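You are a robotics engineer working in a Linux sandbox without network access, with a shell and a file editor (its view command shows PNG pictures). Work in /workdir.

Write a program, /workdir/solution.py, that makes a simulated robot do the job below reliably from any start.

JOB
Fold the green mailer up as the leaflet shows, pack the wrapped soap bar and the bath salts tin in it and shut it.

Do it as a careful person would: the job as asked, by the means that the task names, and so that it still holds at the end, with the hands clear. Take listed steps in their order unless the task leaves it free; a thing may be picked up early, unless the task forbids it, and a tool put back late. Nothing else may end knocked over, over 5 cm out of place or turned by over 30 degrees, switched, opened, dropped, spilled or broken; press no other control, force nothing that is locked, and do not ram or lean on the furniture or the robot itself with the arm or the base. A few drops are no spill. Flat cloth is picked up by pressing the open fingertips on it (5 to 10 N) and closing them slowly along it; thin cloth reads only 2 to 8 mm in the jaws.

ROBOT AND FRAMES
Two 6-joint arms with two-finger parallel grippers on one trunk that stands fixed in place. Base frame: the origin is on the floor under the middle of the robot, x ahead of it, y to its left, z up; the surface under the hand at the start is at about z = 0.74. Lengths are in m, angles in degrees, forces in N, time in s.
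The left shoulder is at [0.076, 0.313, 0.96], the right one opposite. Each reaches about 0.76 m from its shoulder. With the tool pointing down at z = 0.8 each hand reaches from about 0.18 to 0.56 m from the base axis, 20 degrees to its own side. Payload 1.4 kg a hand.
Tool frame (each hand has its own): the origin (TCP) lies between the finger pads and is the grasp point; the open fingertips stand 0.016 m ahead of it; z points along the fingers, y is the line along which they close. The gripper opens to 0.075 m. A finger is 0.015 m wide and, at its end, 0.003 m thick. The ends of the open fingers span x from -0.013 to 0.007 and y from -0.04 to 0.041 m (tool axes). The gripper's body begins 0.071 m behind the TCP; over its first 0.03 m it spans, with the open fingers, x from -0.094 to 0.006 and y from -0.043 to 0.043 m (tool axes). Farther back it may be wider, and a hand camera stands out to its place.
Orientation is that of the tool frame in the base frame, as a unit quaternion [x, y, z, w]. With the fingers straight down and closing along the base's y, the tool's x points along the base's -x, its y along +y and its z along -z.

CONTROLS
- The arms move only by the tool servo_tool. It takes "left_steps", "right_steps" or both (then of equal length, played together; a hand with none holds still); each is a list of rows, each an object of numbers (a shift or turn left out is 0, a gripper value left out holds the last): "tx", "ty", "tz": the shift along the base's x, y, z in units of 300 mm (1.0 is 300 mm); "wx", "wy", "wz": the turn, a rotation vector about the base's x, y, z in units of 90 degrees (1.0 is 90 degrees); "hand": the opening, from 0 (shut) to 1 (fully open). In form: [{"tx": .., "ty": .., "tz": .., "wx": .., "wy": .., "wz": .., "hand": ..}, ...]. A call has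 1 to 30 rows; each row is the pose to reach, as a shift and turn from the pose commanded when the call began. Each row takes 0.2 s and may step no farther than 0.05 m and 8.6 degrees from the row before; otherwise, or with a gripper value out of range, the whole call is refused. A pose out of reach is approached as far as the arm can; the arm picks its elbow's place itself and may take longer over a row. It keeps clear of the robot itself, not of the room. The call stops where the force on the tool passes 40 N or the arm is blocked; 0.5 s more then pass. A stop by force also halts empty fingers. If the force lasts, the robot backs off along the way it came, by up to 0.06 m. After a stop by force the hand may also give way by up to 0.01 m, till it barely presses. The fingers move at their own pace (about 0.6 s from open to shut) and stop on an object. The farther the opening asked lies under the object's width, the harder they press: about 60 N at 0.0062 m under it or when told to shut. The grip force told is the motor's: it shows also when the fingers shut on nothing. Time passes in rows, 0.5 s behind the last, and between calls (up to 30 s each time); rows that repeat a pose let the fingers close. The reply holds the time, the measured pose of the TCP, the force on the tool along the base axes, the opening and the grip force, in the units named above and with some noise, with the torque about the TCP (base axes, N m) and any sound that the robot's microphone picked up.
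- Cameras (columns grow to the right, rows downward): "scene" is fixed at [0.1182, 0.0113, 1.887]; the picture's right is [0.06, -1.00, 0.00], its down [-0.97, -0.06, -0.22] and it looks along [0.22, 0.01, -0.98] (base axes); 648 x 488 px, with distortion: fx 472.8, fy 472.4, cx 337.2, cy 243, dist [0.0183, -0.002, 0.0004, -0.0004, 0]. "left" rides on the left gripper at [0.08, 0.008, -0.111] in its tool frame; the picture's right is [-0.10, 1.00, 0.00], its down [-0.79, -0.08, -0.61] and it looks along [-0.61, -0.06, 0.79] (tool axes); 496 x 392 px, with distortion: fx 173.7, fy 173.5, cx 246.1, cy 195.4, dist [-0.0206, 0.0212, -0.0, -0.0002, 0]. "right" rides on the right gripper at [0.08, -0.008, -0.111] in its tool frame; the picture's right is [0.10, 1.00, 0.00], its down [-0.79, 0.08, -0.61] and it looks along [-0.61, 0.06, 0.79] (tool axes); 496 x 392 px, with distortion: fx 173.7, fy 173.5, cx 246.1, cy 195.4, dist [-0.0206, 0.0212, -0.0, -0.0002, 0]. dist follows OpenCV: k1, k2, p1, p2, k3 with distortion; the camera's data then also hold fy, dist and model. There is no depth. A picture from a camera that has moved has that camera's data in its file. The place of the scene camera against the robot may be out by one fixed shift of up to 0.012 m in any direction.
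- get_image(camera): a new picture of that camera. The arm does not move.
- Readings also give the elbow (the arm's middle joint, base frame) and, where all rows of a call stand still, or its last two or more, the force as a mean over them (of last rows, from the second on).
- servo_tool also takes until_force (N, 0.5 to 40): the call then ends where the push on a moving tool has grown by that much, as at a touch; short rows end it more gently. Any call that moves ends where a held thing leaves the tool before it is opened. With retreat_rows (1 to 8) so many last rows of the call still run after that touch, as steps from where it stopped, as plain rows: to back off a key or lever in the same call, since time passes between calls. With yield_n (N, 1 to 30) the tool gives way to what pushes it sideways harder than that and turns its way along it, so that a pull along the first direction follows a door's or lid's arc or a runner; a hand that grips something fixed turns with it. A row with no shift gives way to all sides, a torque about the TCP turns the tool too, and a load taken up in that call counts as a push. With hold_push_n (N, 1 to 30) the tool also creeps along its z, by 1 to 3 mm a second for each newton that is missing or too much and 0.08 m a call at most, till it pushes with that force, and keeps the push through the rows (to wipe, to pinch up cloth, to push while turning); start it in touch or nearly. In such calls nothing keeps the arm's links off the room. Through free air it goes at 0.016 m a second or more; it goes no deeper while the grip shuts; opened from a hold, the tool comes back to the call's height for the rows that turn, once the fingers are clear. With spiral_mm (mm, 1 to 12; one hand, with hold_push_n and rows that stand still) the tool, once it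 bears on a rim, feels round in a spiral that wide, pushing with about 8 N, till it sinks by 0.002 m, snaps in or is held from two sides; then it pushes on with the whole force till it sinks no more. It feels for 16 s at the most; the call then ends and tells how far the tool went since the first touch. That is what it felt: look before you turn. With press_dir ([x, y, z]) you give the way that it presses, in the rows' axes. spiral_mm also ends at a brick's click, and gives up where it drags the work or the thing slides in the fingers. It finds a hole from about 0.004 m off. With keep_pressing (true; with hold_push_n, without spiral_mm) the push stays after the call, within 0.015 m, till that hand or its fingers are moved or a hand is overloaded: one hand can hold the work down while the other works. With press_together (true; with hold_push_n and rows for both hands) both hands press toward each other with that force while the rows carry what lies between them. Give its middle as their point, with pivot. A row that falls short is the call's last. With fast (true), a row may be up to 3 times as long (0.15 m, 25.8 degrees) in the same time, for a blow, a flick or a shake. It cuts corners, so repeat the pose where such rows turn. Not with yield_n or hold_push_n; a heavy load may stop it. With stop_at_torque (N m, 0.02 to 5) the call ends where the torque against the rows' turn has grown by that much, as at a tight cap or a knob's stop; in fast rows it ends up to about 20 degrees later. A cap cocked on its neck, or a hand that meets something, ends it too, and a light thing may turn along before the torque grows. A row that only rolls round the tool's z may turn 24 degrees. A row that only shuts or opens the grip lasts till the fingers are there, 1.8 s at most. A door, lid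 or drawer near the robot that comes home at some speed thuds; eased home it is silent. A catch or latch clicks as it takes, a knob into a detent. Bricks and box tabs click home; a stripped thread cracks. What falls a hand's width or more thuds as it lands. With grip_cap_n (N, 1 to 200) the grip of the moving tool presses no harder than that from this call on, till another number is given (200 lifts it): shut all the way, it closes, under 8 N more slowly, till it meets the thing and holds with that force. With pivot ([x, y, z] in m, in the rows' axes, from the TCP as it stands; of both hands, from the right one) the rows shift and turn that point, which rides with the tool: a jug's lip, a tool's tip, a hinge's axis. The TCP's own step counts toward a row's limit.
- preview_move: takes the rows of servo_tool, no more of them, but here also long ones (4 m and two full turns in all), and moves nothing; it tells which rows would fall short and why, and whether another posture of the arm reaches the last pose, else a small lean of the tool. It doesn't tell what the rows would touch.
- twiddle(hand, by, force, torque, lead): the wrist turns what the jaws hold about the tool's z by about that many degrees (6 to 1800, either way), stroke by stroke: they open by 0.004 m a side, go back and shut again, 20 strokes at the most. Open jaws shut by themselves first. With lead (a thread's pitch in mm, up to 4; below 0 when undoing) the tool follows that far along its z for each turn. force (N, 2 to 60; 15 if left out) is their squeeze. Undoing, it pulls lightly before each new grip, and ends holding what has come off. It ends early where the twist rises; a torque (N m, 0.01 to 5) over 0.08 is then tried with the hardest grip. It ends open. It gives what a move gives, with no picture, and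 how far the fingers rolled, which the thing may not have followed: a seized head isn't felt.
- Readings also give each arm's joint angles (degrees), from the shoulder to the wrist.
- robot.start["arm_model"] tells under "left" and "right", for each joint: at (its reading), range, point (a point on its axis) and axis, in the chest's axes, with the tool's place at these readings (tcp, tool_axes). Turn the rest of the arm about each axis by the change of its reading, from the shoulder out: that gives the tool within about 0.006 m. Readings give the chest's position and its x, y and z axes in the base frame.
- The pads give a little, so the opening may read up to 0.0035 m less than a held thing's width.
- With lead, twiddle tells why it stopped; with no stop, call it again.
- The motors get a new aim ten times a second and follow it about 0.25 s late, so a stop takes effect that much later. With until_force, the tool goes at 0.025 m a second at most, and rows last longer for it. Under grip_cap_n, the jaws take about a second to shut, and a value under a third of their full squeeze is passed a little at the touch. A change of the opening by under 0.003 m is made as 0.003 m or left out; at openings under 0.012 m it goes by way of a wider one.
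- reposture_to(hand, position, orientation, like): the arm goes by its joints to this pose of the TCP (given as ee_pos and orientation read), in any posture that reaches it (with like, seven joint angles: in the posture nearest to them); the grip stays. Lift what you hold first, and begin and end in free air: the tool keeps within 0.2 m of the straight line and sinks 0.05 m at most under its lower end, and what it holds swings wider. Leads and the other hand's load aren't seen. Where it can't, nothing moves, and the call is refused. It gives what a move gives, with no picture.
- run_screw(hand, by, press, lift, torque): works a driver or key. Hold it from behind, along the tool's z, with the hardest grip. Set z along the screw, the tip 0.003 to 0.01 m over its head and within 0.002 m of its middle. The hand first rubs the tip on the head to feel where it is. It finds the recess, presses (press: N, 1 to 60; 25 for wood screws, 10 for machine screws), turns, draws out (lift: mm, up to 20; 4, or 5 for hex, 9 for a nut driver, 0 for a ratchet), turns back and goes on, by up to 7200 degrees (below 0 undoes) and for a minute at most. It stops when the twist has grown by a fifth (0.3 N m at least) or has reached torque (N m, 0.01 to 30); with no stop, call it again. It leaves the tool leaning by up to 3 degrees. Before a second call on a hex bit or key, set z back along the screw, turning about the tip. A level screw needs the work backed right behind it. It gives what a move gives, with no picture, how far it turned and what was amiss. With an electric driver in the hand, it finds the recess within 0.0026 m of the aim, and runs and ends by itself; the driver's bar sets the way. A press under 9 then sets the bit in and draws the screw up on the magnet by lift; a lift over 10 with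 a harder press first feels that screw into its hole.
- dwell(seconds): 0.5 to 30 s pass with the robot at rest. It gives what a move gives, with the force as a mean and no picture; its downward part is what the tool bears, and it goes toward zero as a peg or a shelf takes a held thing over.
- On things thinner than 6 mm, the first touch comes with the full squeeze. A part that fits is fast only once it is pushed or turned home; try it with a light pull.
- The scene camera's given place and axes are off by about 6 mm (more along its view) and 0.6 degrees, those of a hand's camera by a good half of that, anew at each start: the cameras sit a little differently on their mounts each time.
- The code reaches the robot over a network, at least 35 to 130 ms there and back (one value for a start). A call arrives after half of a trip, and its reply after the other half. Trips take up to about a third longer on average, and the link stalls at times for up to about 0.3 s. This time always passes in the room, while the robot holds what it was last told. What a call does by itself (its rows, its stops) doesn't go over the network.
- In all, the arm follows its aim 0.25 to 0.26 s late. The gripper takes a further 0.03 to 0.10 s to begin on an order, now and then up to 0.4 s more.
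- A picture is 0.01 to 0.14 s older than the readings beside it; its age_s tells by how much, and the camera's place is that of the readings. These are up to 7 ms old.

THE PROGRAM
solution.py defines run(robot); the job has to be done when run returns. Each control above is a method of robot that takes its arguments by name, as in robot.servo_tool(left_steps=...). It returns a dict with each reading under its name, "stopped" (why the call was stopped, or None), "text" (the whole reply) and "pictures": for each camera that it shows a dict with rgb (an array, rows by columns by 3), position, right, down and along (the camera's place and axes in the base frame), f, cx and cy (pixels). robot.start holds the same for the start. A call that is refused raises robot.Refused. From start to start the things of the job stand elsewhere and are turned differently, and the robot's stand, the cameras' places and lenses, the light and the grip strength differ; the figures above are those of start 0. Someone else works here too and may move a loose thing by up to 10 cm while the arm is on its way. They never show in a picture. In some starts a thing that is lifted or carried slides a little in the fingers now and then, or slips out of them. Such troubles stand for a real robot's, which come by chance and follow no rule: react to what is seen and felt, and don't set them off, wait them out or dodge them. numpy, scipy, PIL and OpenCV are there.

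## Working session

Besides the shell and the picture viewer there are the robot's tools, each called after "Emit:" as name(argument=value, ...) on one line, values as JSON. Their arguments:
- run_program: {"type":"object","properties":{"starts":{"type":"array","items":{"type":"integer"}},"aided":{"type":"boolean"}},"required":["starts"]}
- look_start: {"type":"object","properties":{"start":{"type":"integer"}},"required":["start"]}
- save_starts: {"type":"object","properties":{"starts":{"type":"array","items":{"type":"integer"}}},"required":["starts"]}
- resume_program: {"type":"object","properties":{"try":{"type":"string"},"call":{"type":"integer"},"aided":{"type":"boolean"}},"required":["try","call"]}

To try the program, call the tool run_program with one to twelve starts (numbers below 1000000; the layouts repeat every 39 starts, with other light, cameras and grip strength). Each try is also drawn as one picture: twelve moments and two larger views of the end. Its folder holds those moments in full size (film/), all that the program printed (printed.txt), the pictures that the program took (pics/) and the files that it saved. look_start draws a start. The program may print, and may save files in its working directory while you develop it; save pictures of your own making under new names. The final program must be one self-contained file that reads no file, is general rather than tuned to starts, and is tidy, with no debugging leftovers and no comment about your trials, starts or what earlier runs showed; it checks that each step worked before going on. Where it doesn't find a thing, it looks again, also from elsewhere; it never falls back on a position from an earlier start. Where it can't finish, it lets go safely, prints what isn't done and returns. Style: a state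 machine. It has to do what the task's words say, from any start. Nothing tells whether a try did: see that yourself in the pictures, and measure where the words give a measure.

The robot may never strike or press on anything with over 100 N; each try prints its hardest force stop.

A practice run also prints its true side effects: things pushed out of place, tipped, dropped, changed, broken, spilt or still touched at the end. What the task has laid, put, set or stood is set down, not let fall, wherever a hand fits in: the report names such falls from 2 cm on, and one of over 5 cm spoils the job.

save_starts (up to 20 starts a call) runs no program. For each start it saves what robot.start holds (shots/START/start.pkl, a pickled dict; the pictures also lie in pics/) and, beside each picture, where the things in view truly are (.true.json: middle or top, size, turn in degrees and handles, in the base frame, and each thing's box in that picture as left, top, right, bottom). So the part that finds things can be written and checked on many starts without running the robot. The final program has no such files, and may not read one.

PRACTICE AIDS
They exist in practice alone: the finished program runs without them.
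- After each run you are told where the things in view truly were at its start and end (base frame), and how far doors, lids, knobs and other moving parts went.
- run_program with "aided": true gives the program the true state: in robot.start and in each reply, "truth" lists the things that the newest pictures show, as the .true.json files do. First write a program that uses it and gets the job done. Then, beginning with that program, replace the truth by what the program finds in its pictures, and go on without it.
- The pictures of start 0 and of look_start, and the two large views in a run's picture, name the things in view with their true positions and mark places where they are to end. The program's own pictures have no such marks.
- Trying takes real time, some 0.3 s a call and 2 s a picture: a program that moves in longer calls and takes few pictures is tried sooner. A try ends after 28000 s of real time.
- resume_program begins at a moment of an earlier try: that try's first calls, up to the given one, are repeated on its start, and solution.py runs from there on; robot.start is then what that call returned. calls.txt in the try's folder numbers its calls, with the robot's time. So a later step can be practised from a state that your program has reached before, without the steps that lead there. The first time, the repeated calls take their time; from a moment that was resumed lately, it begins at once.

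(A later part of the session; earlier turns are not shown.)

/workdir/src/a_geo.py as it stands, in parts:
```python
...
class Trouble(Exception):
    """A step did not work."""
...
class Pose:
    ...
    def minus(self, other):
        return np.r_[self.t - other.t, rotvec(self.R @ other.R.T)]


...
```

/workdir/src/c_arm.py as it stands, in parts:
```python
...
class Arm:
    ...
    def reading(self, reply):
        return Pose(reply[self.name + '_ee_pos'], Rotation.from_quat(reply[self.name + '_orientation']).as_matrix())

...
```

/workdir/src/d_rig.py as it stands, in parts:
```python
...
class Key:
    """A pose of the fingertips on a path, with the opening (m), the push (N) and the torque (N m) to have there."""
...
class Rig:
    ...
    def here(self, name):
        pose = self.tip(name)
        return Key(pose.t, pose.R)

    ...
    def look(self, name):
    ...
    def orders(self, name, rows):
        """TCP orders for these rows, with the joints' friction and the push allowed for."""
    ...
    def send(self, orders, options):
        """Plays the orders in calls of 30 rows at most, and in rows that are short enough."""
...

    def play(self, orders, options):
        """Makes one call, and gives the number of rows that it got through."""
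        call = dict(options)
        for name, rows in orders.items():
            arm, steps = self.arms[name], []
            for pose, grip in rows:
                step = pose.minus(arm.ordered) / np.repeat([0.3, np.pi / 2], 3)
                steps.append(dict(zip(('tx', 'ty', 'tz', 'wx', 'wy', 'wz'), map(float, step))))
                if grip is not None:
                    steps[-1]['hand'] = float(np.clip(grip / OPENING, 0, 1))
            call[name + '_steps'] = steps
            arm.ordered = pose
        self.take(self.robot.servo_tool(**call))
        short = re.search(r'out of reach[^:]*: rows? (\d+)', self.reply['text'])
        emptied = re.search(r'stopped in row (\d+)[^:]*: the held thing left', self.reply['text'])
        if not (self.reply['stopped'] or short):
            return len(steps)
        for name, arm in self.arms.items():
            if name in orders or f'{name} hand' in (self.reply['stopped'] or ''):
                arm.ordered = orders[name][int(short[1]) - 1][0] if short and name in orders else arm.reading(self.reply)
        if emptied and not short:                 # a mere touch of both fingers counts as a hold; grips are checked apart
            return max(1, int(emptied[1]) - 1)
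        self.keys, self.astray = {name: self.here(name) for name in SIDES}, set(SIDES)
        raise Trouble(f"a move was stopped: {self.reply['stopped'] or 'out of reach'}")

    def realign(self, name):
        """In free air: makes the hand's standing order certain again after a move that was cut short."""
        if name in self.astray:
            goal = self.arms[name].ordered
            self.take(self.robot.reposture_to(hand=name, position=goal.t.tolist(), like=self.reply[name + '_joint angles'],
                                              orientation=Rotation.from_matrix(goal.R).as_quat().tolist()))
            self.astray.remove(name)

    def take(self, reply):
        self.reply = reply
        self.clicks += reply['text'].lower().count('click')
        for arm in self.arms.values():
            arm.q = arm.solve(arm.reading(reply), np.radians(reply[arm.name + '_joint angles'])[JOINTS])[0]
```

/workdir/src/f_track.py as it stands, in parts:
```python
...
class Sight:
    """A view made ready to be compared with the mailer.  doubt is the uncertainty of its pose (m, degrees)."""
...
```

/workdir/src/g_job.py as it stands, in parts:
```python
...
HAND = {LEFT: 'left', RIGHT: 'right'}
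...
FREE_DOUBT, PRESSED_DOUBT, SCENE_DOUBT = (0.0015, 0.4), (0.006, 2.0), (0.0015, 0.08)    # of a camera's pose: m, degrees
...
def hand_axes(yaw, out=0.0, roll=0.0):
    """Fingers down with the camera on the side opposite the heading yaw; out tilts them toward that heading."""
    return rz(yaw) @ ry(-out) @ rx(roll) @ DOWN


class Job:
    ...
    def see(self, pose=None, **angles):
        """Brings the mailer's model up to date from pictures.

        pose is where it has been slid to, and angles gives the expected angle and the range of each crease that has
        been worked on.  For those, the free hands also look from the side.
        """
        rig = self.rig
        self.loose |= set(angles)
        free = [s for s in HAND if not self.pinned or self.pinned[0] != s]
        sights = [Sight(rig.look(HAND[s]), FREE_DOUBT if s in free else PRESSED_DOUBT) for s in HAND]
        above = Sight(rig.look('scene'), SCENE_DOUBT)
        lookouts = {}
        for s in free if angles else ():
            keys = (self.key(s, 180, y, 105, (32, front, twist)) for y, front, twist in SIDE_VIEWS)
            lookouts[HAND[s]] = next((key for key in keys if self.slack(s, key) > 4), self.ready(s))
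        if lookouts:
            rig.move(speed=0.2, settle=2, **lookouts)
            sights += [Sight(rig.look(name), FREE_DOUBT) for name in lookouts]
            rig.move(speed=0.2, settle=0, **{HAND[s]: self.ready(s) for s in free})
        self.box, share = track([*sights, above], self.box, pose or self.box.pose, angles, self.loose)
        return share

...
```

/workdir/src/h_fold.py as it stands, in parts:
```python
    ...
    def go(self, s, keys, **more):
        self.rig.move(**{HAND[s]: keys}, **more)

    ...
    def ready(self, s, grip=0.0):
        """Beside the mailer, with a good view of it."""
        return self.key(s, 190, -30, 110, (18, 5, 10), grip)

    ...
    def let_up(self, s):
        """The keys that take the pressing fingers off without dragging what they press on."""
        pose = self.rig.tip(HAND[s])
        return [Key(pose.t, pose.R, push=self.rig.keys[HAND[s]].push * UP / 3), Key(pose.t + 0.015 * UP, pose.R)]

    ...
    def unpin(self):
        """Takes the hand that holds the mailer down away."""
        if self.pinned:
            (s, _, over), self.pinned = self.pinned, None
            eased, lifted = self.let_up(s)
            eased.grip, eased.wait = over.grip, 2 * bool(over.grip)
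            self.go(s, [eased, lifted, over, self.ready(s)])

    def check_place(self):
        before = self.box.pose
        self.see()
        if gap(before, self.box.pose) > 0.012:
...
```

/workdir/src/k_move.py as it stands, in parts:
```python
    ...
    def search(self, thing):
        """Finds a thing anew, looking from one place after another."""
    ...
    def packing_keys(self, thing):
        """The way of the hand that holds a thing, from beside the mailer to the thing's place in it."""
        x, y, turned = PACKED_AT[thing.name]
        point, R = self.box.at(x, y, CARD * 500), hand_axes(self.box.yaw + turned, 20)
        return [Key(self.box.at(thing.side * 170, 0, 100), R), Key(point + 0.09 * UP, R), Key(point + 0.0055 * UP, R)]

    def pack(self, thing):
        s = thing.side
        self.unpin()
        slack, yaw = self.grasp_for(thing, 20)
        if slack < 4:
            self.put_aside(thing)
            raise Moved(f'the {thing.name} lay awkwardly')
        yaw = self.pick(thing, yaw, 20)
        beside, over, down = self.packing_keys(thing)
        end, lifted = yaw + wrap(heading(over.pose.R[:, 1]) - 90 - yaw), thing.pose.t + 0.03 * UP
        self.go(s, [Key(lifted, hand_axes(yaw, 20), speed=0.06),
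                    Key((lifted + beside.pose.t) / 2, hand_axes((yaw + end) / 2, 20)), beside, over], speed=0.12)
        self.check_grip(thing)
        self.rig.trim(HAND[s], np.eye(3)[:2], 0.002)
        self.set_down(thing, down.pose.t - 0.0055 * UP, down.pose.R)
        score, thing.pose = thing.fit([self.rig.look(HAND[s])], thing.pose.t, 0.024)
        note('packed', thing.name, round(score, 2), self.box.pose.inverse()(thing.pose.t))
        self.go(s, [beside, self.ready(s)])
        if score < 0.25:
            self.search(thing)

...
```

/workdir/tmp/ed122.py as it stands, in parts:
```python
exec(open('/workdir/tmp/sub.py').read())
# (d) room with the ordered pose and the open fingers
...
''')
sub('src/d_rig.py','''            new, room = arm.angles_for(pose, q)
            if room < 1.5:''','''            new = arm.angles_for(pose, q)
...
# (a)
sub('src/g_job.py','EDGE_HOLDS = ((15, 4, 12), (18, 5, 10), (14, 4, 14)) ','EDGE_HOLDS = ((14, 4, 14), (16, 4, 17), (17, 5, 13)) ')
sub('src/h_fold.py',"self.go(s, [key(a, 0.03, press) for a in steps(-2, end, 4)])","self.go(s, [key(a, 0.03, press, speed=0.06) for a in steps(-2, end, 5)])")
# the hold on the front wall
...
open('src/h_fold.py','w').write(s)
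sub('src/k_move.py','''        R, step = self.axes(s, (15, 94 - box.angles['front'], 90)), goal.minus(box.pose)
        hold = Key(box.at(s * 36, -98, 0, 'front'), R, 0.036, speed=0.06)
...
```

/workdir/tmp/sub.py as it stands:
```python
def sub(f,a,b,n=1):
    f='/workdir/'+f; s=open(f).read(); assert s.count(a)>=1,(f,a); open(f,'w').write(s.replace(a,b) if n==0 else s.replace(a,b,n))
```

```bash
cd /workdir && cat > tmp/ed.py <<'EOF'
exec(open('/workdir/tmp/sub.py').read())
s=open('src/d_rig.py').read()
a=s.index("    def play(self"); b=s.index("    def realign(self")
s=s[:a]+'''    def play(self, orders, options):
        """Makes one call, and gives the number of rows that it got through."""
        call, standing = dict(options), {name: [(self.arms[name].ordered, None)] * 2 for name in SIDES if name not in orders}
        for name, rows in orders.items():
            arm, steps = self.arms[name], []
            for pose, grip in rows:
                step = pose.minus(arm.ordered) / np.repeat([0.3, np.pi / 2], 3)
                steps.append(dict(zip(('tx', 'ty', 'tz', 'wx', 'wy', 'wz'), map(float, step))))
                if grip is not None:
                    steps[-1]['hand'] = float(np.clip(grip / OPENING, 0, 1))
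            call[name + '_steps'] = steps
            arm.ordered = pose
        self.take(self.robot.servo_tool(**call))
        stop, short = self.reply['stopped'], re.search(r'out of reach[^:]*: rows? (\\d+)', self.reply['text'])
        if not (stop or short):
            return len(steps)
        self.astray = set(SIDES)
        for name, arm in self.arms.items():
            if stop or name in orders:
                arm.ordered = arm.reading(self.reply) if stop else orders[name][int(short[1]) - 1][0]
        cause = re.search(r'row (\\d+) \\((\\w+) hand\\): (.*)', stop or '')
        if cause and not short and (cause[2] in standing or 'held thing left' in cause[3]):
            if standing:                          # grips are checked apart, and a hand that only holds may take a jolt
                self.send(standing, {})
            return max(1, int(cause[1]) - 1)
        self.keys = {name: self.here(name) for name in SIDES}
        raise Trouble(f"a move was stopped: {stop or 'out of reach'}")

'''+s[b:]
open('src/d_rig.py','w').write(s)
sub('src/g_job.py',"""        sights = [Sight(rig.look(HAND[s]), FREE_DOUBT""","""        for s in free:
            rig.realign(HAND[s])
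        sights = [Sight(rig.look(HAND[s]), FREE_DOUBT""")
sub('src/h_fold.py',"""            eased, lifted = self.let_up(s)
            eased.grip, eased.wait = over.grip, 2 * bool(over.grip)
            self.go(s, [eased, lifted, over, self.ready(s)])
""","""            eased, lifted = self.let_up(s)
            if over.grip:
                lifted = Key(eased.pose.t + 0.002 * UP, eased.pose.R, wait=1)
                self.go(s, [eased, lifted, Key(lifted.pose.t, lifted.pose.R, over.grip, wait=3), over, self.ready(s)])
            else:
                self.go(s, [eased, lifted, over, self.ready(s)])
""")
sub('src/k_move.py',"""        return [Key(self.box.at(thing.side * 170, 0, 100), R), Key(point + 0.09 * UP, R), Key(point + 0.0055 * UP, R)]""",
"""        return [Key(self.box.at(thing.side * 180, -40, 100), R), Key(self.box.at(x, -40, 95), R),
                Key(point + 0.085 * UP, R), Key(point + 0.0055 * UP, R)]""")
sub('src/k_move.py',"beside, over, down = self.packing_keys(thing)","beside, before, over, down = self.packing_keys(thing)")
sub('src/k_move.py',"hand_axes((yaw + end) / 2, 20)), beside, over], speed=0.12)","hand_axes((yaw + end) / 2, 20)), beside, before, over], speed=0.12)")
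sub('src/k_move.py',"self.go(s, [beside, self.ready(s)])","self.go(s, [before, beside, self.ready(s)])")
EOF
python3 tmp/ed.py; rm -f tmp/m.png; python3 tmp/mont.py tmp/m.png 2 1.3 $(./pic runs/125_start2 175 177); export OMP_NUM_THREADS=1 OPENBLAS_NUM_THREADS=1; python3 -u tmp/drym.py 0 > tmp/d0.txt 2>&1; grep "^pack\|^set_down\|^crease\|^tuck_in\|^unpin\|^take\|^steady" tmp/d0.txt | cut -c1-150 | sort -u | head -30
```

```text
crease_lid:1588 r rows 22 room 21@14  front1@21
crease_lid:1592 l rows 14 room 25@0  tuck-1@4 lid-1@1 wingL4@13
crease_lid:1592 r rows 14 room 33@8  front1@9
crease_lid:1596 l rows 11 room 35@0  tuck-1@1 wingL-1@6 lid7@10
crease_lid:1600 l rows 25 room 31@10  tuck-1@7 wingL-1@0 lid-1@4
packed soap 0.8 [-0.02   0.003 -0.001]
packed tin 0.8 [ 0.038  0.    -0.001]
set_down:1785 l rows 8 room 34@0  lid6@7
set_down:1785 r rows 8 room 35@0  tuck-1@4 wingR4@2
set_down:1787 l rows 10 room 33@9  lid6@0
set_down:1787 r rows 10 room 33@9  tuck0@0 front1@3 back2@0 lid2@0 wingR4@6
steady:1247 l rows 3 room 45@2  front-1@0
steady:1247 r rows 3 room 45@1  front-1@0
steady:1247 r rows 3 room 45@1  front1@0
take_front:1234 l rows 6 room 46@2  front-0@0
take_front:1234 l rows 6 room 46@4  front-0@0
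take_front:1234 l rows 6 room 46@5  front-0@0
take_front:1234 r rows 6 room 46@0  front-0@0
take_front:1234 r rows 6 room 47@0  front-0@0
tuck_in:1620 l rows 25 room 28@18  lid-1@23 back-0@23
tuck_in:1625 r rows 8 room 46@4 arm 33@7 tuck-1@4 lid5@7
tuck_in:1628 r rows 5 room 42@4 arm 33@0 lid-1@4 tuck-1@3
tuck_in:1630 r rows 10 room 35@9 arm 37@0 tuck-1@5 lid-1@5
tuck_in:1634 r rows 18 room 36@0 arm 49@0 tuck-1@1 lid-1@2
tuck_in:1635 l rows 22 room 28@3  lid-1@0 back-1@0
unpin:1258 l rows 22 room 44@21  front-0@0
unpin:1258 r rows 22 room 40@21  front-0@0
unpin:1260 r rows 18 room 40@1  lid4@0 back4@0
```

View /workdir/tmp/m.png

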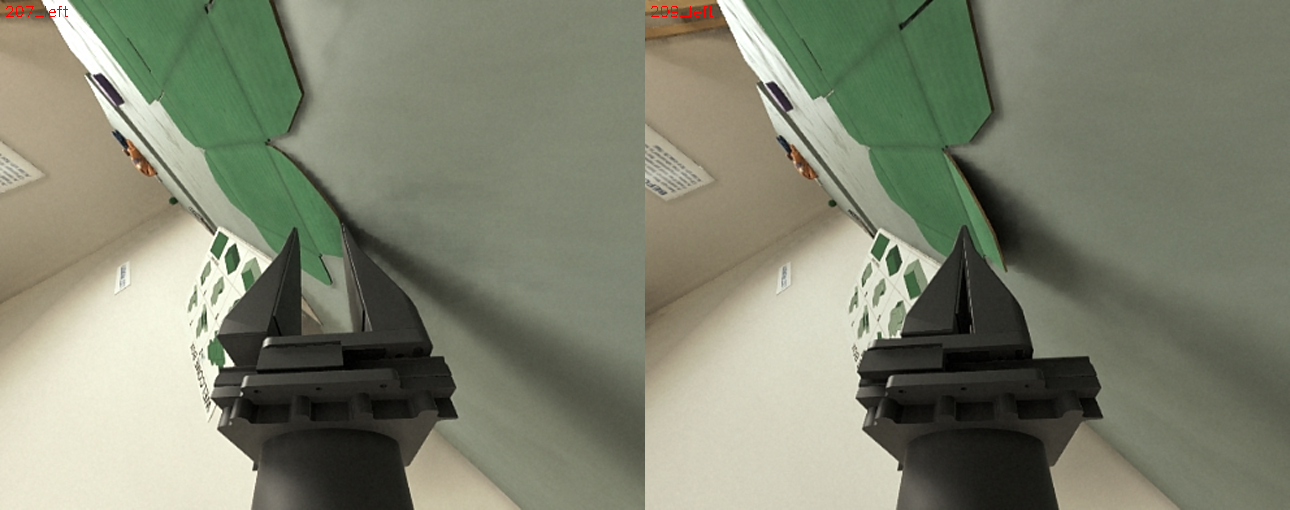

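```bash
cd /workdir && wc -l src/*.py && cat src/a_geo.py src/b_cam.py src/c_arm.py
```

```text
   121 src/a_geo.py
    62 src/b_cam.py
   129 src/c_arm.py
   163 src/d_rig.py
   137 src/e_model.py
   153 src/f_see.py
   130 src/f_table.py
   135 src/f_track.py
   142 src/g_job.py
   161 src/h_fold.py
   179 src/i_walls.py
   124 src/j_lid.py
   222 src/k_move.py
    99 src/l_plan.py
   164 src/m_machine.py
  2121 total
import collections
import itertools
import re

import numpy as np
import cv2
from scipy.ndimage import median_filter, minimum_filter1d
from scipy.optimize import least_squares
from scipy.spatial.transform import Rotation

TABLE = 0.740                 # height of the table top
CARD = 0.002                  # thickness of the board
SIDES = ('left', 'right')
UP = np.array([0.0, 0.0, 1.0])
DOWN = np.diag([-1.0, 1.0, -1.0])      # fingers straight down, camera toward the robot


class Trouble(Exception):
    """A step did not work."""


class Moved(Trouble):
    """A loose thing is not where it should be."""


# ---------------------------------------------------------------- geometry

def vec(*a):
    return np.array(a, float)


def mm(*a):
    return np.array(a, float) / 1000


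def unit(v):
    return np.asarray(v, float) / (np.linalg.norm(v) + 1e-12)


def skew(a):
    return np.array([[0, -a[2], a[1]], [a[2], 0, -a[0]], [-a[1], a[0], 0]], float)


def spin(w):
    """Rotation matrix of a rotation vector."""
    return cv2.Rodrigues(np.asarray(w, float))[0]


def rotvec(R):
    return Rotation.from_matrix(R).as_rotvec()


def turn(axis, degrees):
    return spin(unit(axis) * np.radians(degrees))


def rx(degrees):
    return turn((1, 0, 0), degrees)


def ry(degrees):
    return turn((0, 1, 0), degrees)


def rz(degrees):
    return turn((0, 0, 1), degrees)


def wrap(degrees):
    return (degrees + 180) % 360 - 180


def heading(v):
    return np.degrees(np.arctan2(v[1], v[0]))


def aim(z, x):
    """The tool's axes with the fingers along z and the camera side toward x."""
    z = unit(z)
    x = unit(np.asarray(x, float) - z * np.dot(x, z))
    return np.column_stack([x, np.cross(z, x), z])


class Pose:
    """A rigid transform; pose @ pose chains them, pose(points) maps points."""

    def __init__(self, t=(0, 0, 0), R=None):
        self.t = np.array(t, float)
        self.R = np.eye(3) if R is None else R

    def __matmul__(self, other):
        return Pose(self.R @ other.t + self.t, self.R @ other.R)

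    def __call__(self, points):
        return points @ self.R.T + self.t

    def inverse(self):
        return Pose(-self.R.T @ self.t, self.R.T)

    def nudged(self, x):
        """Shifted by x[:3] and turned about its origin by x[3:], in the outer axes."""
        return Pose(self.t + x[:3], spin(x[3:]) @ self.R)

    def minus(self, other):
        return np.r_[self.t - other.t, rotvec(self.R @ other.R.T)]


def gap(a, b):
    """How far apart two poses are; a degree counts as 3 mm."""
    step = a.minus(b)
    return np.hypot(np.linalg.norm(step[:3]), 0.17 * np.linalg.norm(step[3:]))


def sin(degrees):
    return np.sin(np.radians(degrees))


def cos(degrees):
    return np.cos(np.radians(degrees))


# ---------------------------------------------------------------- pictures

TABLE_COLOUR = vec(122, 130, 121)       # every camera is balanced to show the table like this


def greenness(colour):
    return (colour[..., 1] - (colour[..., 0] + colour[..., 2]) / 2) / (colour.sum(-1) + 30)


def warmth(colour):
    return (colour[..., 0] - colour[..., 2]) / (colour.sum(-1) + 30)


class View:
    """A picture with its lens and its camera's pose."""

    def __init__(self, picture, name, gains=1.0):
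        self.name = name
        self.rgb = picture['rgb']
        self.h, self.w = self.rgb.shape[:2]
        axes = np.column_stack([picture['right'], picture['down'], picture['along']])
        self.told = Pose(picture['position'], Rotation.from_matrix(axes).as_matrix())
        self.pose = self.told
        self.f = vec(picture['f'], picture.get('fy', picture['f']))
        self.c = vec(picture['cx'], picture['cy'])
        self.k = np.array(picture.get('dist', np.zeros(5)), float)
        self.balance(gains)

    def balance(self, gains):
        self.colour = (self.rgb * gains).astype(np.float32)
        self.soft = cv2.GaussianBlur(self.colour, (0, 0), 0.7)
        self.green = greenness(self.soft)

    def lens(self, P):
        z = np.maximum(P[..., 2], 1e-3)
        x, y = np.clip(P[..., 0] / z, -2.2, 2.2), np.clip(P[..., 1] / z, -2.2, 2.2)
        r2, k = x * x + y * y, self.k
        g = 1 + r2 * (k[0] + r2 * (k[1] + r2 * k[4]))
        u = x * g + 2 * k[2] * x * y + k[3] * (r2 + 2 * x * x)
        v = y * g + k[2] * (r2 + 2 * y * y) + 2 * k[3] * x * y
        return np.stack([u, v], -1) * self.f + self.c

    def project(self, points, pose=None):
        pose = pose or self.pose
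        return self.lens((points - pose.t) @ pose.R)

    def inside(self, uv, border=0):
        return (uv >= border).all(-1) & (uv <= vec(self.w, self.h) - 1 - border).all(-1)

    def colours(self, grid):
        """The colours at a grid of points; black where they are out of view."""
        local = (grid - self.pose.t) @ self.pose.R
        uv = self.lens(local)
        return sample(self.soft, uv) * (self.inside(uv) & (local[..., 2] > 0.02))[..., None]


def sample(image, uv):
    """The image's values at an array of places of shape (rows, columns, 2)."""
    uv = uv.astype(np.float32)
    return cv2.remap(image, uv[..., 0], uv[..., 1], cv2.INTER_LINEAR, borderMode=cv2.BORDER_REPLICATE)


# ---------------------------------------------------------------- the arms

JOINTS = [0, 1, 3, 4, 5, 6]                       # the joints that exist, of the seven that are read
STIFFNESS = vec(80, 80, 80, 10, 10, 10)           # N m per radian
PLAY = np.radians([0.15, 0.04, 0.0, 0.05, 0.15, 0.13])
TIP = Pose(mm(0, 0, 16))                          # the end of the fingers, from the TCP
OPENING = 0.075
BODY_FRONT, BODY_TOP = 0.172, 0.852               # the robot's own platform, which the hands keep clear of
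HAND_BALLS = np.array([mm(0, 2, 0, 6), mm(0, -2, 0, 6), mm(-10, 16, -55, 8), mm(-10, -16, -55, 8), mm(80, 0, -127, 24),
                       mm(-10, 40, -90, 8), mm(-10, -40, -90, 8), mm(-90, 40, -90, 8), mm(-90, -40, -90, 8),
                       mm(-44, 0, -150, 38), mm(-44, 0, -250, 38)])
FINGERS = np.array([mm(x, side * np.interp(z, (0, 20, 40, 55), (2.5, 8, 15, 24)), -z)       # their skin, when shut
                    for z in range(0, 56, 2) for side in (-1, 1)
                    for x in np.linspace(np.interp(z, (0, 20, 40, 55), (-7, -26, -47, -72)), 6, 12)])


def hand_balls(tip, grip):
    """The middles and radii of balls that outline a hand with its fingertips at this pose."""
    middles = HAND_BALLS[:, :3].copy()
    middles[:4, 1] += np.sign(middles[:4, 1]) * (grip or 0) / 2
    return tip(middles), HAND_BALLS[:, 3]


class Arm:
    """One arm's kinematics, and the difference between where it is read to be and where it is."""

    def __init__(self, name, start):
        model, chest = start['arm_model'][name], np.array(start['chest position'])
        self.name = name
        self.side = 1 if name == 'left' else -1
        self.at = np.radians(model['at'])[JOINTS]
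        self.range = np.radians(model['range'])[JOINTS]
        self.points = np.array(model['point'])[JOINTS] + chest
        self.axes = np.array([unit(a) for a in np.array(model['axis'])[JOINTS]])
        self.cross = [skew(a) for a in self.axes]
        self.cross2 = [K @ K for K in self.cross]
        self.tcp = Pose(np.array(model['tcp']) + chest,
                        Rotation.from_matrix(np.transpose(model['tool_axes'])).as_matrix())
        self.ordered = self.reading(start)
        self.q = self.solve(self.ordered, self.at)[0]
        self.told_mount = self.ordered.inverse() @ View(start['pictures'][name], name).told
        self.lag = np.zeros(6)
        self.errors = np.zeros(16)                # joint zeros, camera mount, sag
        self.tip_in_camera = self.told_mount.inverse() @ TIP
        self.rest = self.solve(Pose((0.33, self.side * 0.18, 0.86), DOWN), self.q)[0]

    def reading(self, reply):
        return Pose(reply[self.name + '_ee_pos'], Rotation.from_quat(reply[self.name + '_orientation']).as_matrix())

    def chain(self, q):
        """The TCP's pose, and each joint's point and axis."""
        R, t, points, axes = np.eye(3), np.zeros(3), np.zeros((6, 3)), np.zeros((6, 3))
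        sines, cosines = np.sin(q - self.at), np.cos(q - self.at)
        for i in range(6):
            points[i], axes[i] = R @ self.points[i] + t, R @ self.axes[i]
            R = R @ (np.eye(3) + sines[i] * self.cross[i] + (1 - cosines[i]) * self.cross2[i])
            t = points[i] - R @ self.points[i]
        return Pose(t, R) @ self.tcp, points, axes

    def solve(self, goal, q):
        """Joint angles near q that put the TCP at the goal, and by how far they miss it."""
        q = q.copy()
        for _ in range(25):
            pose, points, axes = self.chain(q)
            miss = np.r_[goal.t - pose.t, 0.2 * cv2.Rodrigues(goal.R @ pose.R.T)[0].ravel()]
            if np.linalg.norm(miss) < 2e-5:
                break
            J = np.vstack([np.cross(axes, pose.t - points).T, 0.2 * axes.T])
            step = np.linalg.solve(J.T @ J + 1e-6 * np.eye(6), J.T @ miss)
            q += step * min(1, 0.3 / np.abs(step).max())
            q = np.clip(q, self.range[:, 0] - 0.5, self.range[:, 1] + 0.5)
            q[2] = max(q[2], 0.0)
        return q, np.linalg.norm(miss)

    def weight(self, q):
        """The share of a full load that gravity puts on each joint."""
        pose, points, axes = self.chain(q)
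        centres = np.array([(points[1] + points[2]) / 2, (points[2] + points[3]) / 2, points[4], pose(mm(-45, 0, -100))])
        masses = vec(1.5, 1.0, 0.7, 0.6)
        torque = [axes[j] @ np.cross(masses[k:] @ (centres[k:] - points[j]), -9.8 * UP)
                  for j, k in enumerate((0, 0, 1, 2, 3, 3))]
        return np.array(torque) / vec(1, 6, 4, 1, 1, 1)

    def slack(self, q, errors):
        """True joint angles less those that are read."""
        return errors[:6] + self.weight(q) * np.r_[0, np.radians([0.15, 0.8, 0.4, 0.8]) + errors[12:], 0]

    def mount(self, errors):
        return self.told_mount.nudged(errors[6:12])

    def camera_pose(self, q, lag, errors=None):
        errors = self.errors if errors is None else errors
        return self.chain(q + self.slack(q, errors) - PLAY * lag)[0] @ self.mount(errors)

    def tip_pose(self, q=None):
        """Where the fingertips truly are."""
        return self.camera_pose(self.q if q is None else q, self.lag) @ self.tip_in_camera

    def angles_for(self, tip, q):
        """The readings at which the fingertips truly stand at this pose, or None if it is out of reach."""
        goal = tip @ (self.mount(self.errors) @ self.tip_in_camera).inverse()
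        true, miss = self.solve(goal, q + self.errors[:6])
        return true - self.slack(true, self.errors) if miss < 1e-3 else None

    def room(self, q, grip, load):
        """What is left, with and without the order for this load: degrees to the joints' ends or mm to the platform."""
        if q is None:
            return -90.0
        rooms = []
        for angles in (q, q + self.give(q, load)) if load.any() else (q,):
            middles, radii = hand_balls(self.chain(angles)[0] @ TIP, grip)
            rooms += [np.degrees(np.minimum(angles - self.range[:, 0], self.range[:, 1] - angles).min()),
                      (np.degrees(angles[2]) - 10) / 2.5,                # a straight elbow pushes badly
                      1000 * (np.maximum(middles[:, 0] - BODY_FRONT, middles[:, 2] - BODY_TOP) - radii).min()]
        return min(rooms)

    def order_for(self, q, lag):
        """The order that leaves the joints at q, when each comes there in the sense of lag."""
        load = self.weight(q)
        friction = vec(0.30, 0.27, 0.0, 0.48, 0.58, 0.58) + vec(0, 0.58, 0.63, 0.25, 0.9, 0) * np.abs(load)
        droop = vec(0, 0.06, 0.04, 0.3, 1.1, 0) * load
        return q + np.radians(friction * lag - droop)

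    def give(self, q, load):
        """The joint orders beyond the arm's place that make the fingertips push with this force and torque."""
        pose, points, axes = self.chain(q)
        return (np.cross(axes, pose(TIP.t) - points) @ load[:3] + axes @ load[3:]) / STIFFNESS
```

```bash
cd /workdir && cat src/d_rig.py src/e_model.py
```

```text
# ---------------------------------------------------------------- moving

class Key:
    """A pose of the fingertips on a path, with the opening (m), the push (N) and the torque (N m) to have there."""

    def __init__(self, t, R, grip=None, push=(0, 0, 0), wait=0, speed=None, torque=(0, 0, 0)):
        self.pose, self.load = Pose(t, R), np.array([*push, *torque], float)
        self.grip, self.push, self.wait, self.speed = grip, self.load[:3], wait, speed

    def carried(self, by):
        """This key, shifted and turned by a pose."""
        return Key(by(self.pose.t), by.R @ self.pose.R, self.grip, by.R @ self.push, self.wait, self.speed, by.R @ self.load[3:])


class Rig:
    """Both arms, moved by the true place of their fingertips, and the cameras."""

    def __init__(self, robot):
        self.robot = robot
        self.reply = robot.start
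        self.arms = {name: Arm(name, robot.start) for name in SIDES}
        self.keys = {name: self.here(name) for name in SIDES}
        self.scene_pose = View(robot.start['pictures']['scene'], 'scene').told
        self.gains = {}
        self.clicks = 0
        self.astray = set()

    def tip(self, name):
        return self.arms[name].tip_pose()

    def here(self, name):
        pose = self.tip(name)
        return Key(pose.t, pose.R)

    def width(self, name):
        return self.reply[name + '_width']

    def look(self, name):
        reply = self.robot.get_image(camera=name)
        self.clicks += reply['text'].lower().count('click')
        view = View(reply['pictures'][name], name, self.gains.get(name, 1.0))
        if name == 'scene':
            view.pose = self.scene_pose
        else:
            arm = self.arms[name]
            view.q, view.lag = arm.solve(view.told @ arm.told_mount.inverse(), arm.q)[0], arm.lag.copy()
            view.pose = arm.camera_pose(view.q, view.lag)
        return view

    def rows(self, paths, speed):
        """The paths cut into rows of 0.2 s: for each hand a list of (pose, grip, load)."""
        rows = {name: [] for name in paths}
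        last = {name: self.keys[name] for name in paths}
        for i in range(max(len(path) for path in paths.values())):
            keys = {name: path[min(i, len(path) - 1)] for name, path in paths.items()}
            steps = {name: keys[name].pose.minus(last[name].pose) for name in paths}
            pace = 0.2 * min(key.speed or speed for key in keys.values())
            count = max(max(np.linalg.norm(s[:3]) / pace, np.linalg.norm(s[3:]) / min(0.12, 8 * pace))
                        for s in steps.values())
            count, wait = max(1, int(np.ceil(count))), max(key.wait for key in keys.values())
            for name, key in keys.items():
                for k in [*range(1, count + 1), *[count] * wait]:
                    share = k / count
                    rows[name].append((last[name].pose.nudged(steps[name] * share), key.grip,
                                       last[name].load + (key.load - last[name].load) * share))
            last = keys
        return rows

    def orders(self, name, rows):
        """TCP orders for these rows, with the joints' friction and the push allowed for."""
        arm = self.arms[name]
        q, lag, orders = arm.q, arm.lag.copy(), []
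        for pose, grip, load in rows:
            new = arm.angles_for(pose, q)
            if arm.room(new, grip, load) < 0.5:
                raise Trouble(f'the {name} hand cannot reach {np.round(pose.t, 3)}')
            moving = np.abs(new - q) > 3e-4
            lag = np.where(moving, np.sign(new - q), lag)
            q = np.where(moving, new, q)
            orders.append((arm.chain(arm.order_for(new, lag) + arm.give(new, load))[0], grip))
        arm.lag = lag
        return orders

    def move(self, speed=0.15, settle=1, squeeze=None, **paths):
        """Takes the hands through their keys together; squeeze (N) caps their grip from now on."""
        paths = {name: path if isinstance(path, list) else [path] for name, path in paths.items()}
        rows = self.rows(paths, speed)
        orders = {name: self.orders(name, r + r[-1:] * settle) for name, r in rows.items()}
        for name, path in paths.items():
            self.keys[name] = path[-1]
        self.send(orders, {'grip_cap_n': squeeze} if squeeze else {})

    def trim(self, name, ways=np.eye(3), tolerance=0.0015, most=0.012):
        """Orders the hand beyond its last key, along these directions, till the fingertips have got there."""
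        key, extra = self.keys[name], np.zeros(3)
        for _ in range(3):
            miss = (ways @ (key.pose.t - self.tip(name).t)) @ ways
            if np.linalg.norm(miss) < tolerance:
                break
            extra += 0.8 * miss
            extra *= min(1, most / np.linalg.norm(extra))
            self.move(**{name: Key(key.pose.t + extra, key.pose.R, push=key.push)})

    def wait(self, seconds):
        self.take(self.robot.dwell(seconds=seconds))

    def send(self, orders, options):
        """Plays the orders in calls of 30 rows at most, and in rows that are short enough."""
        while next(iter(orders.values())):
            last = {name: self.arms[name].ordered for name in orders}
            split = {name: [] for name in orders}
            for row in zip(*orders.values()):
                steps = [pose.minus(last[name]) for name, (pose, _) in zip(orders, row)]
                count = int(max(max(np.linalg.norm(s[:3]) / 0.048, np.linalg.norm(s[3:]) / 0.145) for s in steps)) + 1
                for name, step, (pose, grip) in zip(orders, steps, row):
                    split[name] += [(last[name].nudged(step * k / count), grip) for k in range(1, count + 1)]
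                    last[name] = pose
            played = self.play({name: rows[:30] for name, rows in split.items()}, options)
            orders = {name: rows[played:] for name, rows in split.items()}

    def play(self, orders, options):
        """Makes one call, and gives the number of rows that it got through."""
        call, standing = dict(options), {name: [(self.arms[name].ordered, None)] * 2 for name in SIDES if name not in orders}
        for name, rows in orders.items():
            arm, steps = self.arms[name], []
            for pose, grip in rows:
                step = pose.minus(arm.ordered) / np.repeat([0.3, np.pi / 2], 3)
                steps.append(dict(zip(('tx', 'ty', 'tz', 'wx', 'wy', 'wz'), map(float, step))))
                if grip is not None:
                    steps[-1]['hand'] = float(np.clip(grip / OPENING, 0, 1))
            call[name + '_steps'] = steps
            arm.ordered = pose
        self.take(self.robot.servo_tool(**call))
        stop, short = self.reply['stopped'], re.search(r'out of reach[^:]*: rows? (\d+)', self.reply['text'])
        if not (stop or short):
            return len(steps)
        self.astray = set(SIDES)
        for name, arm in self.arms.items():
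            if stop or name in orders:
                arm.ordered = arm.reading(self.reply) if stop else orders[name][int(short[1]) - 1][0]
        cause = re.search(r'row (\d+) \((\w+) hand\): (.*)', stop or '')
        if cause and not short and (cause[2] in standing or 'held thing left' in cause[3]):
            if standing:                          # grips are checked apart, and a hand that only holds may take a jolt
                self.send(standing, {})
            return max(1, int(cause[1]) - 1)
        self.keys = {name: self.here(name) for name in SIDES}
        raise Trouble(f"a move was stopped: {stop or 'out of reach'}")

    def realign(self, name):
        """In free air: makes the hand's standing order certain again after a move that was cut short."""
        if name in self.astray:
            goal = self.arms[name].ordered
            self.take(self.robot.reposture_to(hand=name, position=goal.t.tolist(), like=self.reply[name + '_joint angles'],
                                              orientation=Rotation.from_matrix(goal.R).as_quat().tolist()))
            self.astray.remove(name)

    def take(self, reply):
        self.reply = reply
        self.clicks += reply['text'].lower().count('click')
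        for arm in self.arms.values():
            arm.q = arm.solve(arm.reading(reply), np.radians(reply[arm.name + '_joint angles'])[JOINTS])[0]


# ---------------------------------------------------------------- the mailer's shape

def _panels():
    """The flat blank in mm, x to the right and y toward the lid.

    For each panel: the panel it hangs on, a point of its crease, the crease's axis, its outline.
    """
    ear = [(88.4, 58.5), (137, 58.5), (139.5, 61), (139.5, 101), (115, 114.5), (88.4, 116.5)]
    notch = [(-10.5, -117.6), (-7.4, -110.2), (0, -107.1), (7.4, -110.2), (10.5, -117.6)]
    corner = [(77.7, 227.3), (77.7, 263), (76, 271.5), (71.2, 279), (64, 283.8), (55.5, 285.5)]
    panels = {
        'base': (None, None, None, [(-90.8, -56), (90.8, -56), (90.8, 56), (-90.8, 56)]),
        'front': ('base', (0, -56), (-1, 0), [(-88.4, -56), (-88.4, -117.6), *notch, (88.4, -117.6), (88.4, -56)]),
        'back': ('base', (0, 56), (1, 0), [(-88.4, 56), (88.4, 56), (88.4, 118), (-88.4, 118)]),
        'lid': ('back', (0, 118), (1, 0), [(-82.6, 118), (82.6, 118), (82.6, 227.3), (-82.6, 227.3)]),
        'tuck': ('lid', (0, 227.3), (1, 0), corner + [(-x, y) for x, y in corner[::-1]])}
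    for side, s in (('R', 1), ('L', -1)):
        for name, parent, x, outline in (
                ('outer', 'base', 90.8, [(90.8, -56), (152.8, -56), (152.8, 56), (90.8, 56)]),
                ('top', 'outer' + side, 152.8, [(152.8, -53.6), (157.6, -53.6), (157.6, 53.6), (152.8, 53.6)]),
                ('inner', 'top' + side, 157.6, [(157.6, -53.6), (217, -50.5), (217, 50.5), (157.6, 53.6)]),
                ('earF', 'front', 88.4, [(x, -y) for x, y in ear[::-1]]),
                ('earB', 'back', 88.4, ear),
                ('wing', 'lid', 82.6, [(82.6, 122), (95, 124), (110, 134), (124, 150), (135.5, 167), (135.5, 204),
                                       (82.6, 223.5)])):
            panels[name + side] = (parent, (s * x, 0), (0, -s), [(s * a, b) for a, b in outline[::s]])
    return panels


PANELS = _panels()
NAMES = list(PANELS)
OUTLINE = {name: np.array([mm(x, y, 0) for x, y in panel[3]]) for name, panel in PANELS.items()}


def _along(outline, step):
    """Points along an outline, and its direction at each."""
    points, ways = [], []
    for a, b in zip(outline, np.roll(outline, -1, 0)):
        count = max(1, int(np.linalg.norm(b - a) / step))
        points += [a + (b - a) * (k + 0.5) / count for k in range(count)]
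        ways += [unit(b - a)] * count
    return np.array(points), np.array(ways)


_RIMS = [_along(OUTLINE[name], 0.005) for name in NAMES]
RIM, RIM_WAY = (np.vstack(part) for part in zip(*_RIMS))
RIM_PANEL = np.concatenate([np.full(len(points), i) for i, (points, _) in enumerate(_RIMS)])
FINE_OUTLINE = {name: np.array([a + (b - a) * k / 4 for a, b in zip(Q, np.roll(Q, -1, 0)) for k in range(4)])
                for name, Q in OUTLINE.items()}


def _flat_map():
    numbers = np.full((640, 640), -1, np.int16)
    for i, name in enumerate(NAMES):
        cv2.fillPoly(numbers, [np.round((OUTLINE[name][:, :2] * 1000 + 320) * 16).astype(np.int32)], i, shift=4)
    return numbers


def panel_at(points, numbers=_flat_map()):
    """The number of the panel at each of these points of the flat blank, or -1."""
    cells = np.clip(points[..., :2] * 1000 + 320.5, 0, 639).astype(int)
    return numbers[cells[..., 1], cells[..., 0]]


def lineage(name):
    """A panel and those that it hangs on."""
    return [name] + lineage(PANELS[name][0]) if name else []


RIM_CUT = panel_at(RIM + 0.0018 * np.cross(RIM_WAY, UP)) < 0            # cut edges, as against creases
RIM_HANGS_ON = np.array([[crease in lineage(name) for crease in NAMES] for name in NAMES])[RIM_PANEL]


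class Mailer:
    """The mailer's pose and the angle of each crease, in degrees from flat."""

    def __init__(self, pose, angles=None):
        self.pose = pose
        self.angles = {name: 0.0 for name in NAMES[1:]} | (angles or {})
        self.panels = {'base': pose}
        for name, (parent, point, axis, _) in list(PANELS.items())[1:]:
            R, point = turn((*axis, 0), self.angles[name]), mm(*point, 0)
            self.panels[name] = self.panels[parent] @ Pose(point - R @ point, R)
        self.R = np.array([panel.R for panel in self.panels.values()])
        self.t = np.array([panel.t for panel in self.panels.values()])

    @staticmethod
    def lying(x, y, yaw, angles=None):
        return Mailer(Pose((x, y, TABLE + CARD / 2), rz(yaw)), angles)

    @property
    def yaw(self):
        return heading(self.pose.R[:, 0])

    def folded(self, **angles):
        return Mailer(self.pose, self.angles | angles)

    def at(self, x, y, z=0.0, panel='base'):
        """The place of a point given in mm in a panel's flat coordinates."""
        return self.panels[panel](mm(x, y, z))

    def way(self, x, y, z=0.0, panel='base'):
        return self.panels[panel].R @ vec(x, y, z)

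    def outlines(self):
        return [self.panels[name](OUTLINE[name]) for name in NAMES]

    def pierced(self, panel, points):
        """How far (mm) these points reach through a panel from its outer face."""
        local = self.panels[panel].inverse()(points)
        hull = cv2.convexHull(OUTLINE[panel][:, :2].astype(np.float32))[:, 0]
        edge, to = np.roll(hull, -1, 0) - hull, local[:, None, :2] - hull
        within = (edge[:, 0] * to[..., 1] >= edge[:, 1] * to[..., 0]).all(1)
        return 1000 * (local[within, 2].max(initial=0) + CARD / 2)

    def rim(self, chosen=slice(None)):
        """Points along all outlines, and the outlines' direction there."""
        R, t = self.R[RIM_PANEL[chosen]], self.t[RIM_PANEL[chosen]]
        return np.einsum('nij,nj->ni', R, RIM[chosen]) + t, np.einsum('nij,nj->ni', R, RIM_WAY[chosen])

    def hides(self, points, eye):
        """Which of these points a panel hides from the eye."""
        local, eye = (points - self.t[:, None]) @ self.R, (eye - self.t[:, None]) @ self.R
        beyond = local[..., 2] * np.sign(eye[..., 2]) < -0.7 * CARD
        crossing = eye + (local - eye) * (eye[..., 2] / np.where(beyond, eye[..., 2] - local[..., 2], 1))[..., None]
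        return (beyond & (panel_at(crossing) == np.arange(len(NAMES))[:, None])).any(0)

    def silhouette(self, view):
        mask = np.zeros((view.h, view.w), np.uint8)
        for name in NAMES:
            points = (view.pose.inverse() @ self.panels[name])(FINE_OUTLINE[name])
            points = points[points[:, 2] > 0.01]
            if len(points) > 2:
                cv2.fillPoly(mask, [np.round(view.lens(points) * 16).astype(np.int32)], 1, shift=4)
        return mask
```

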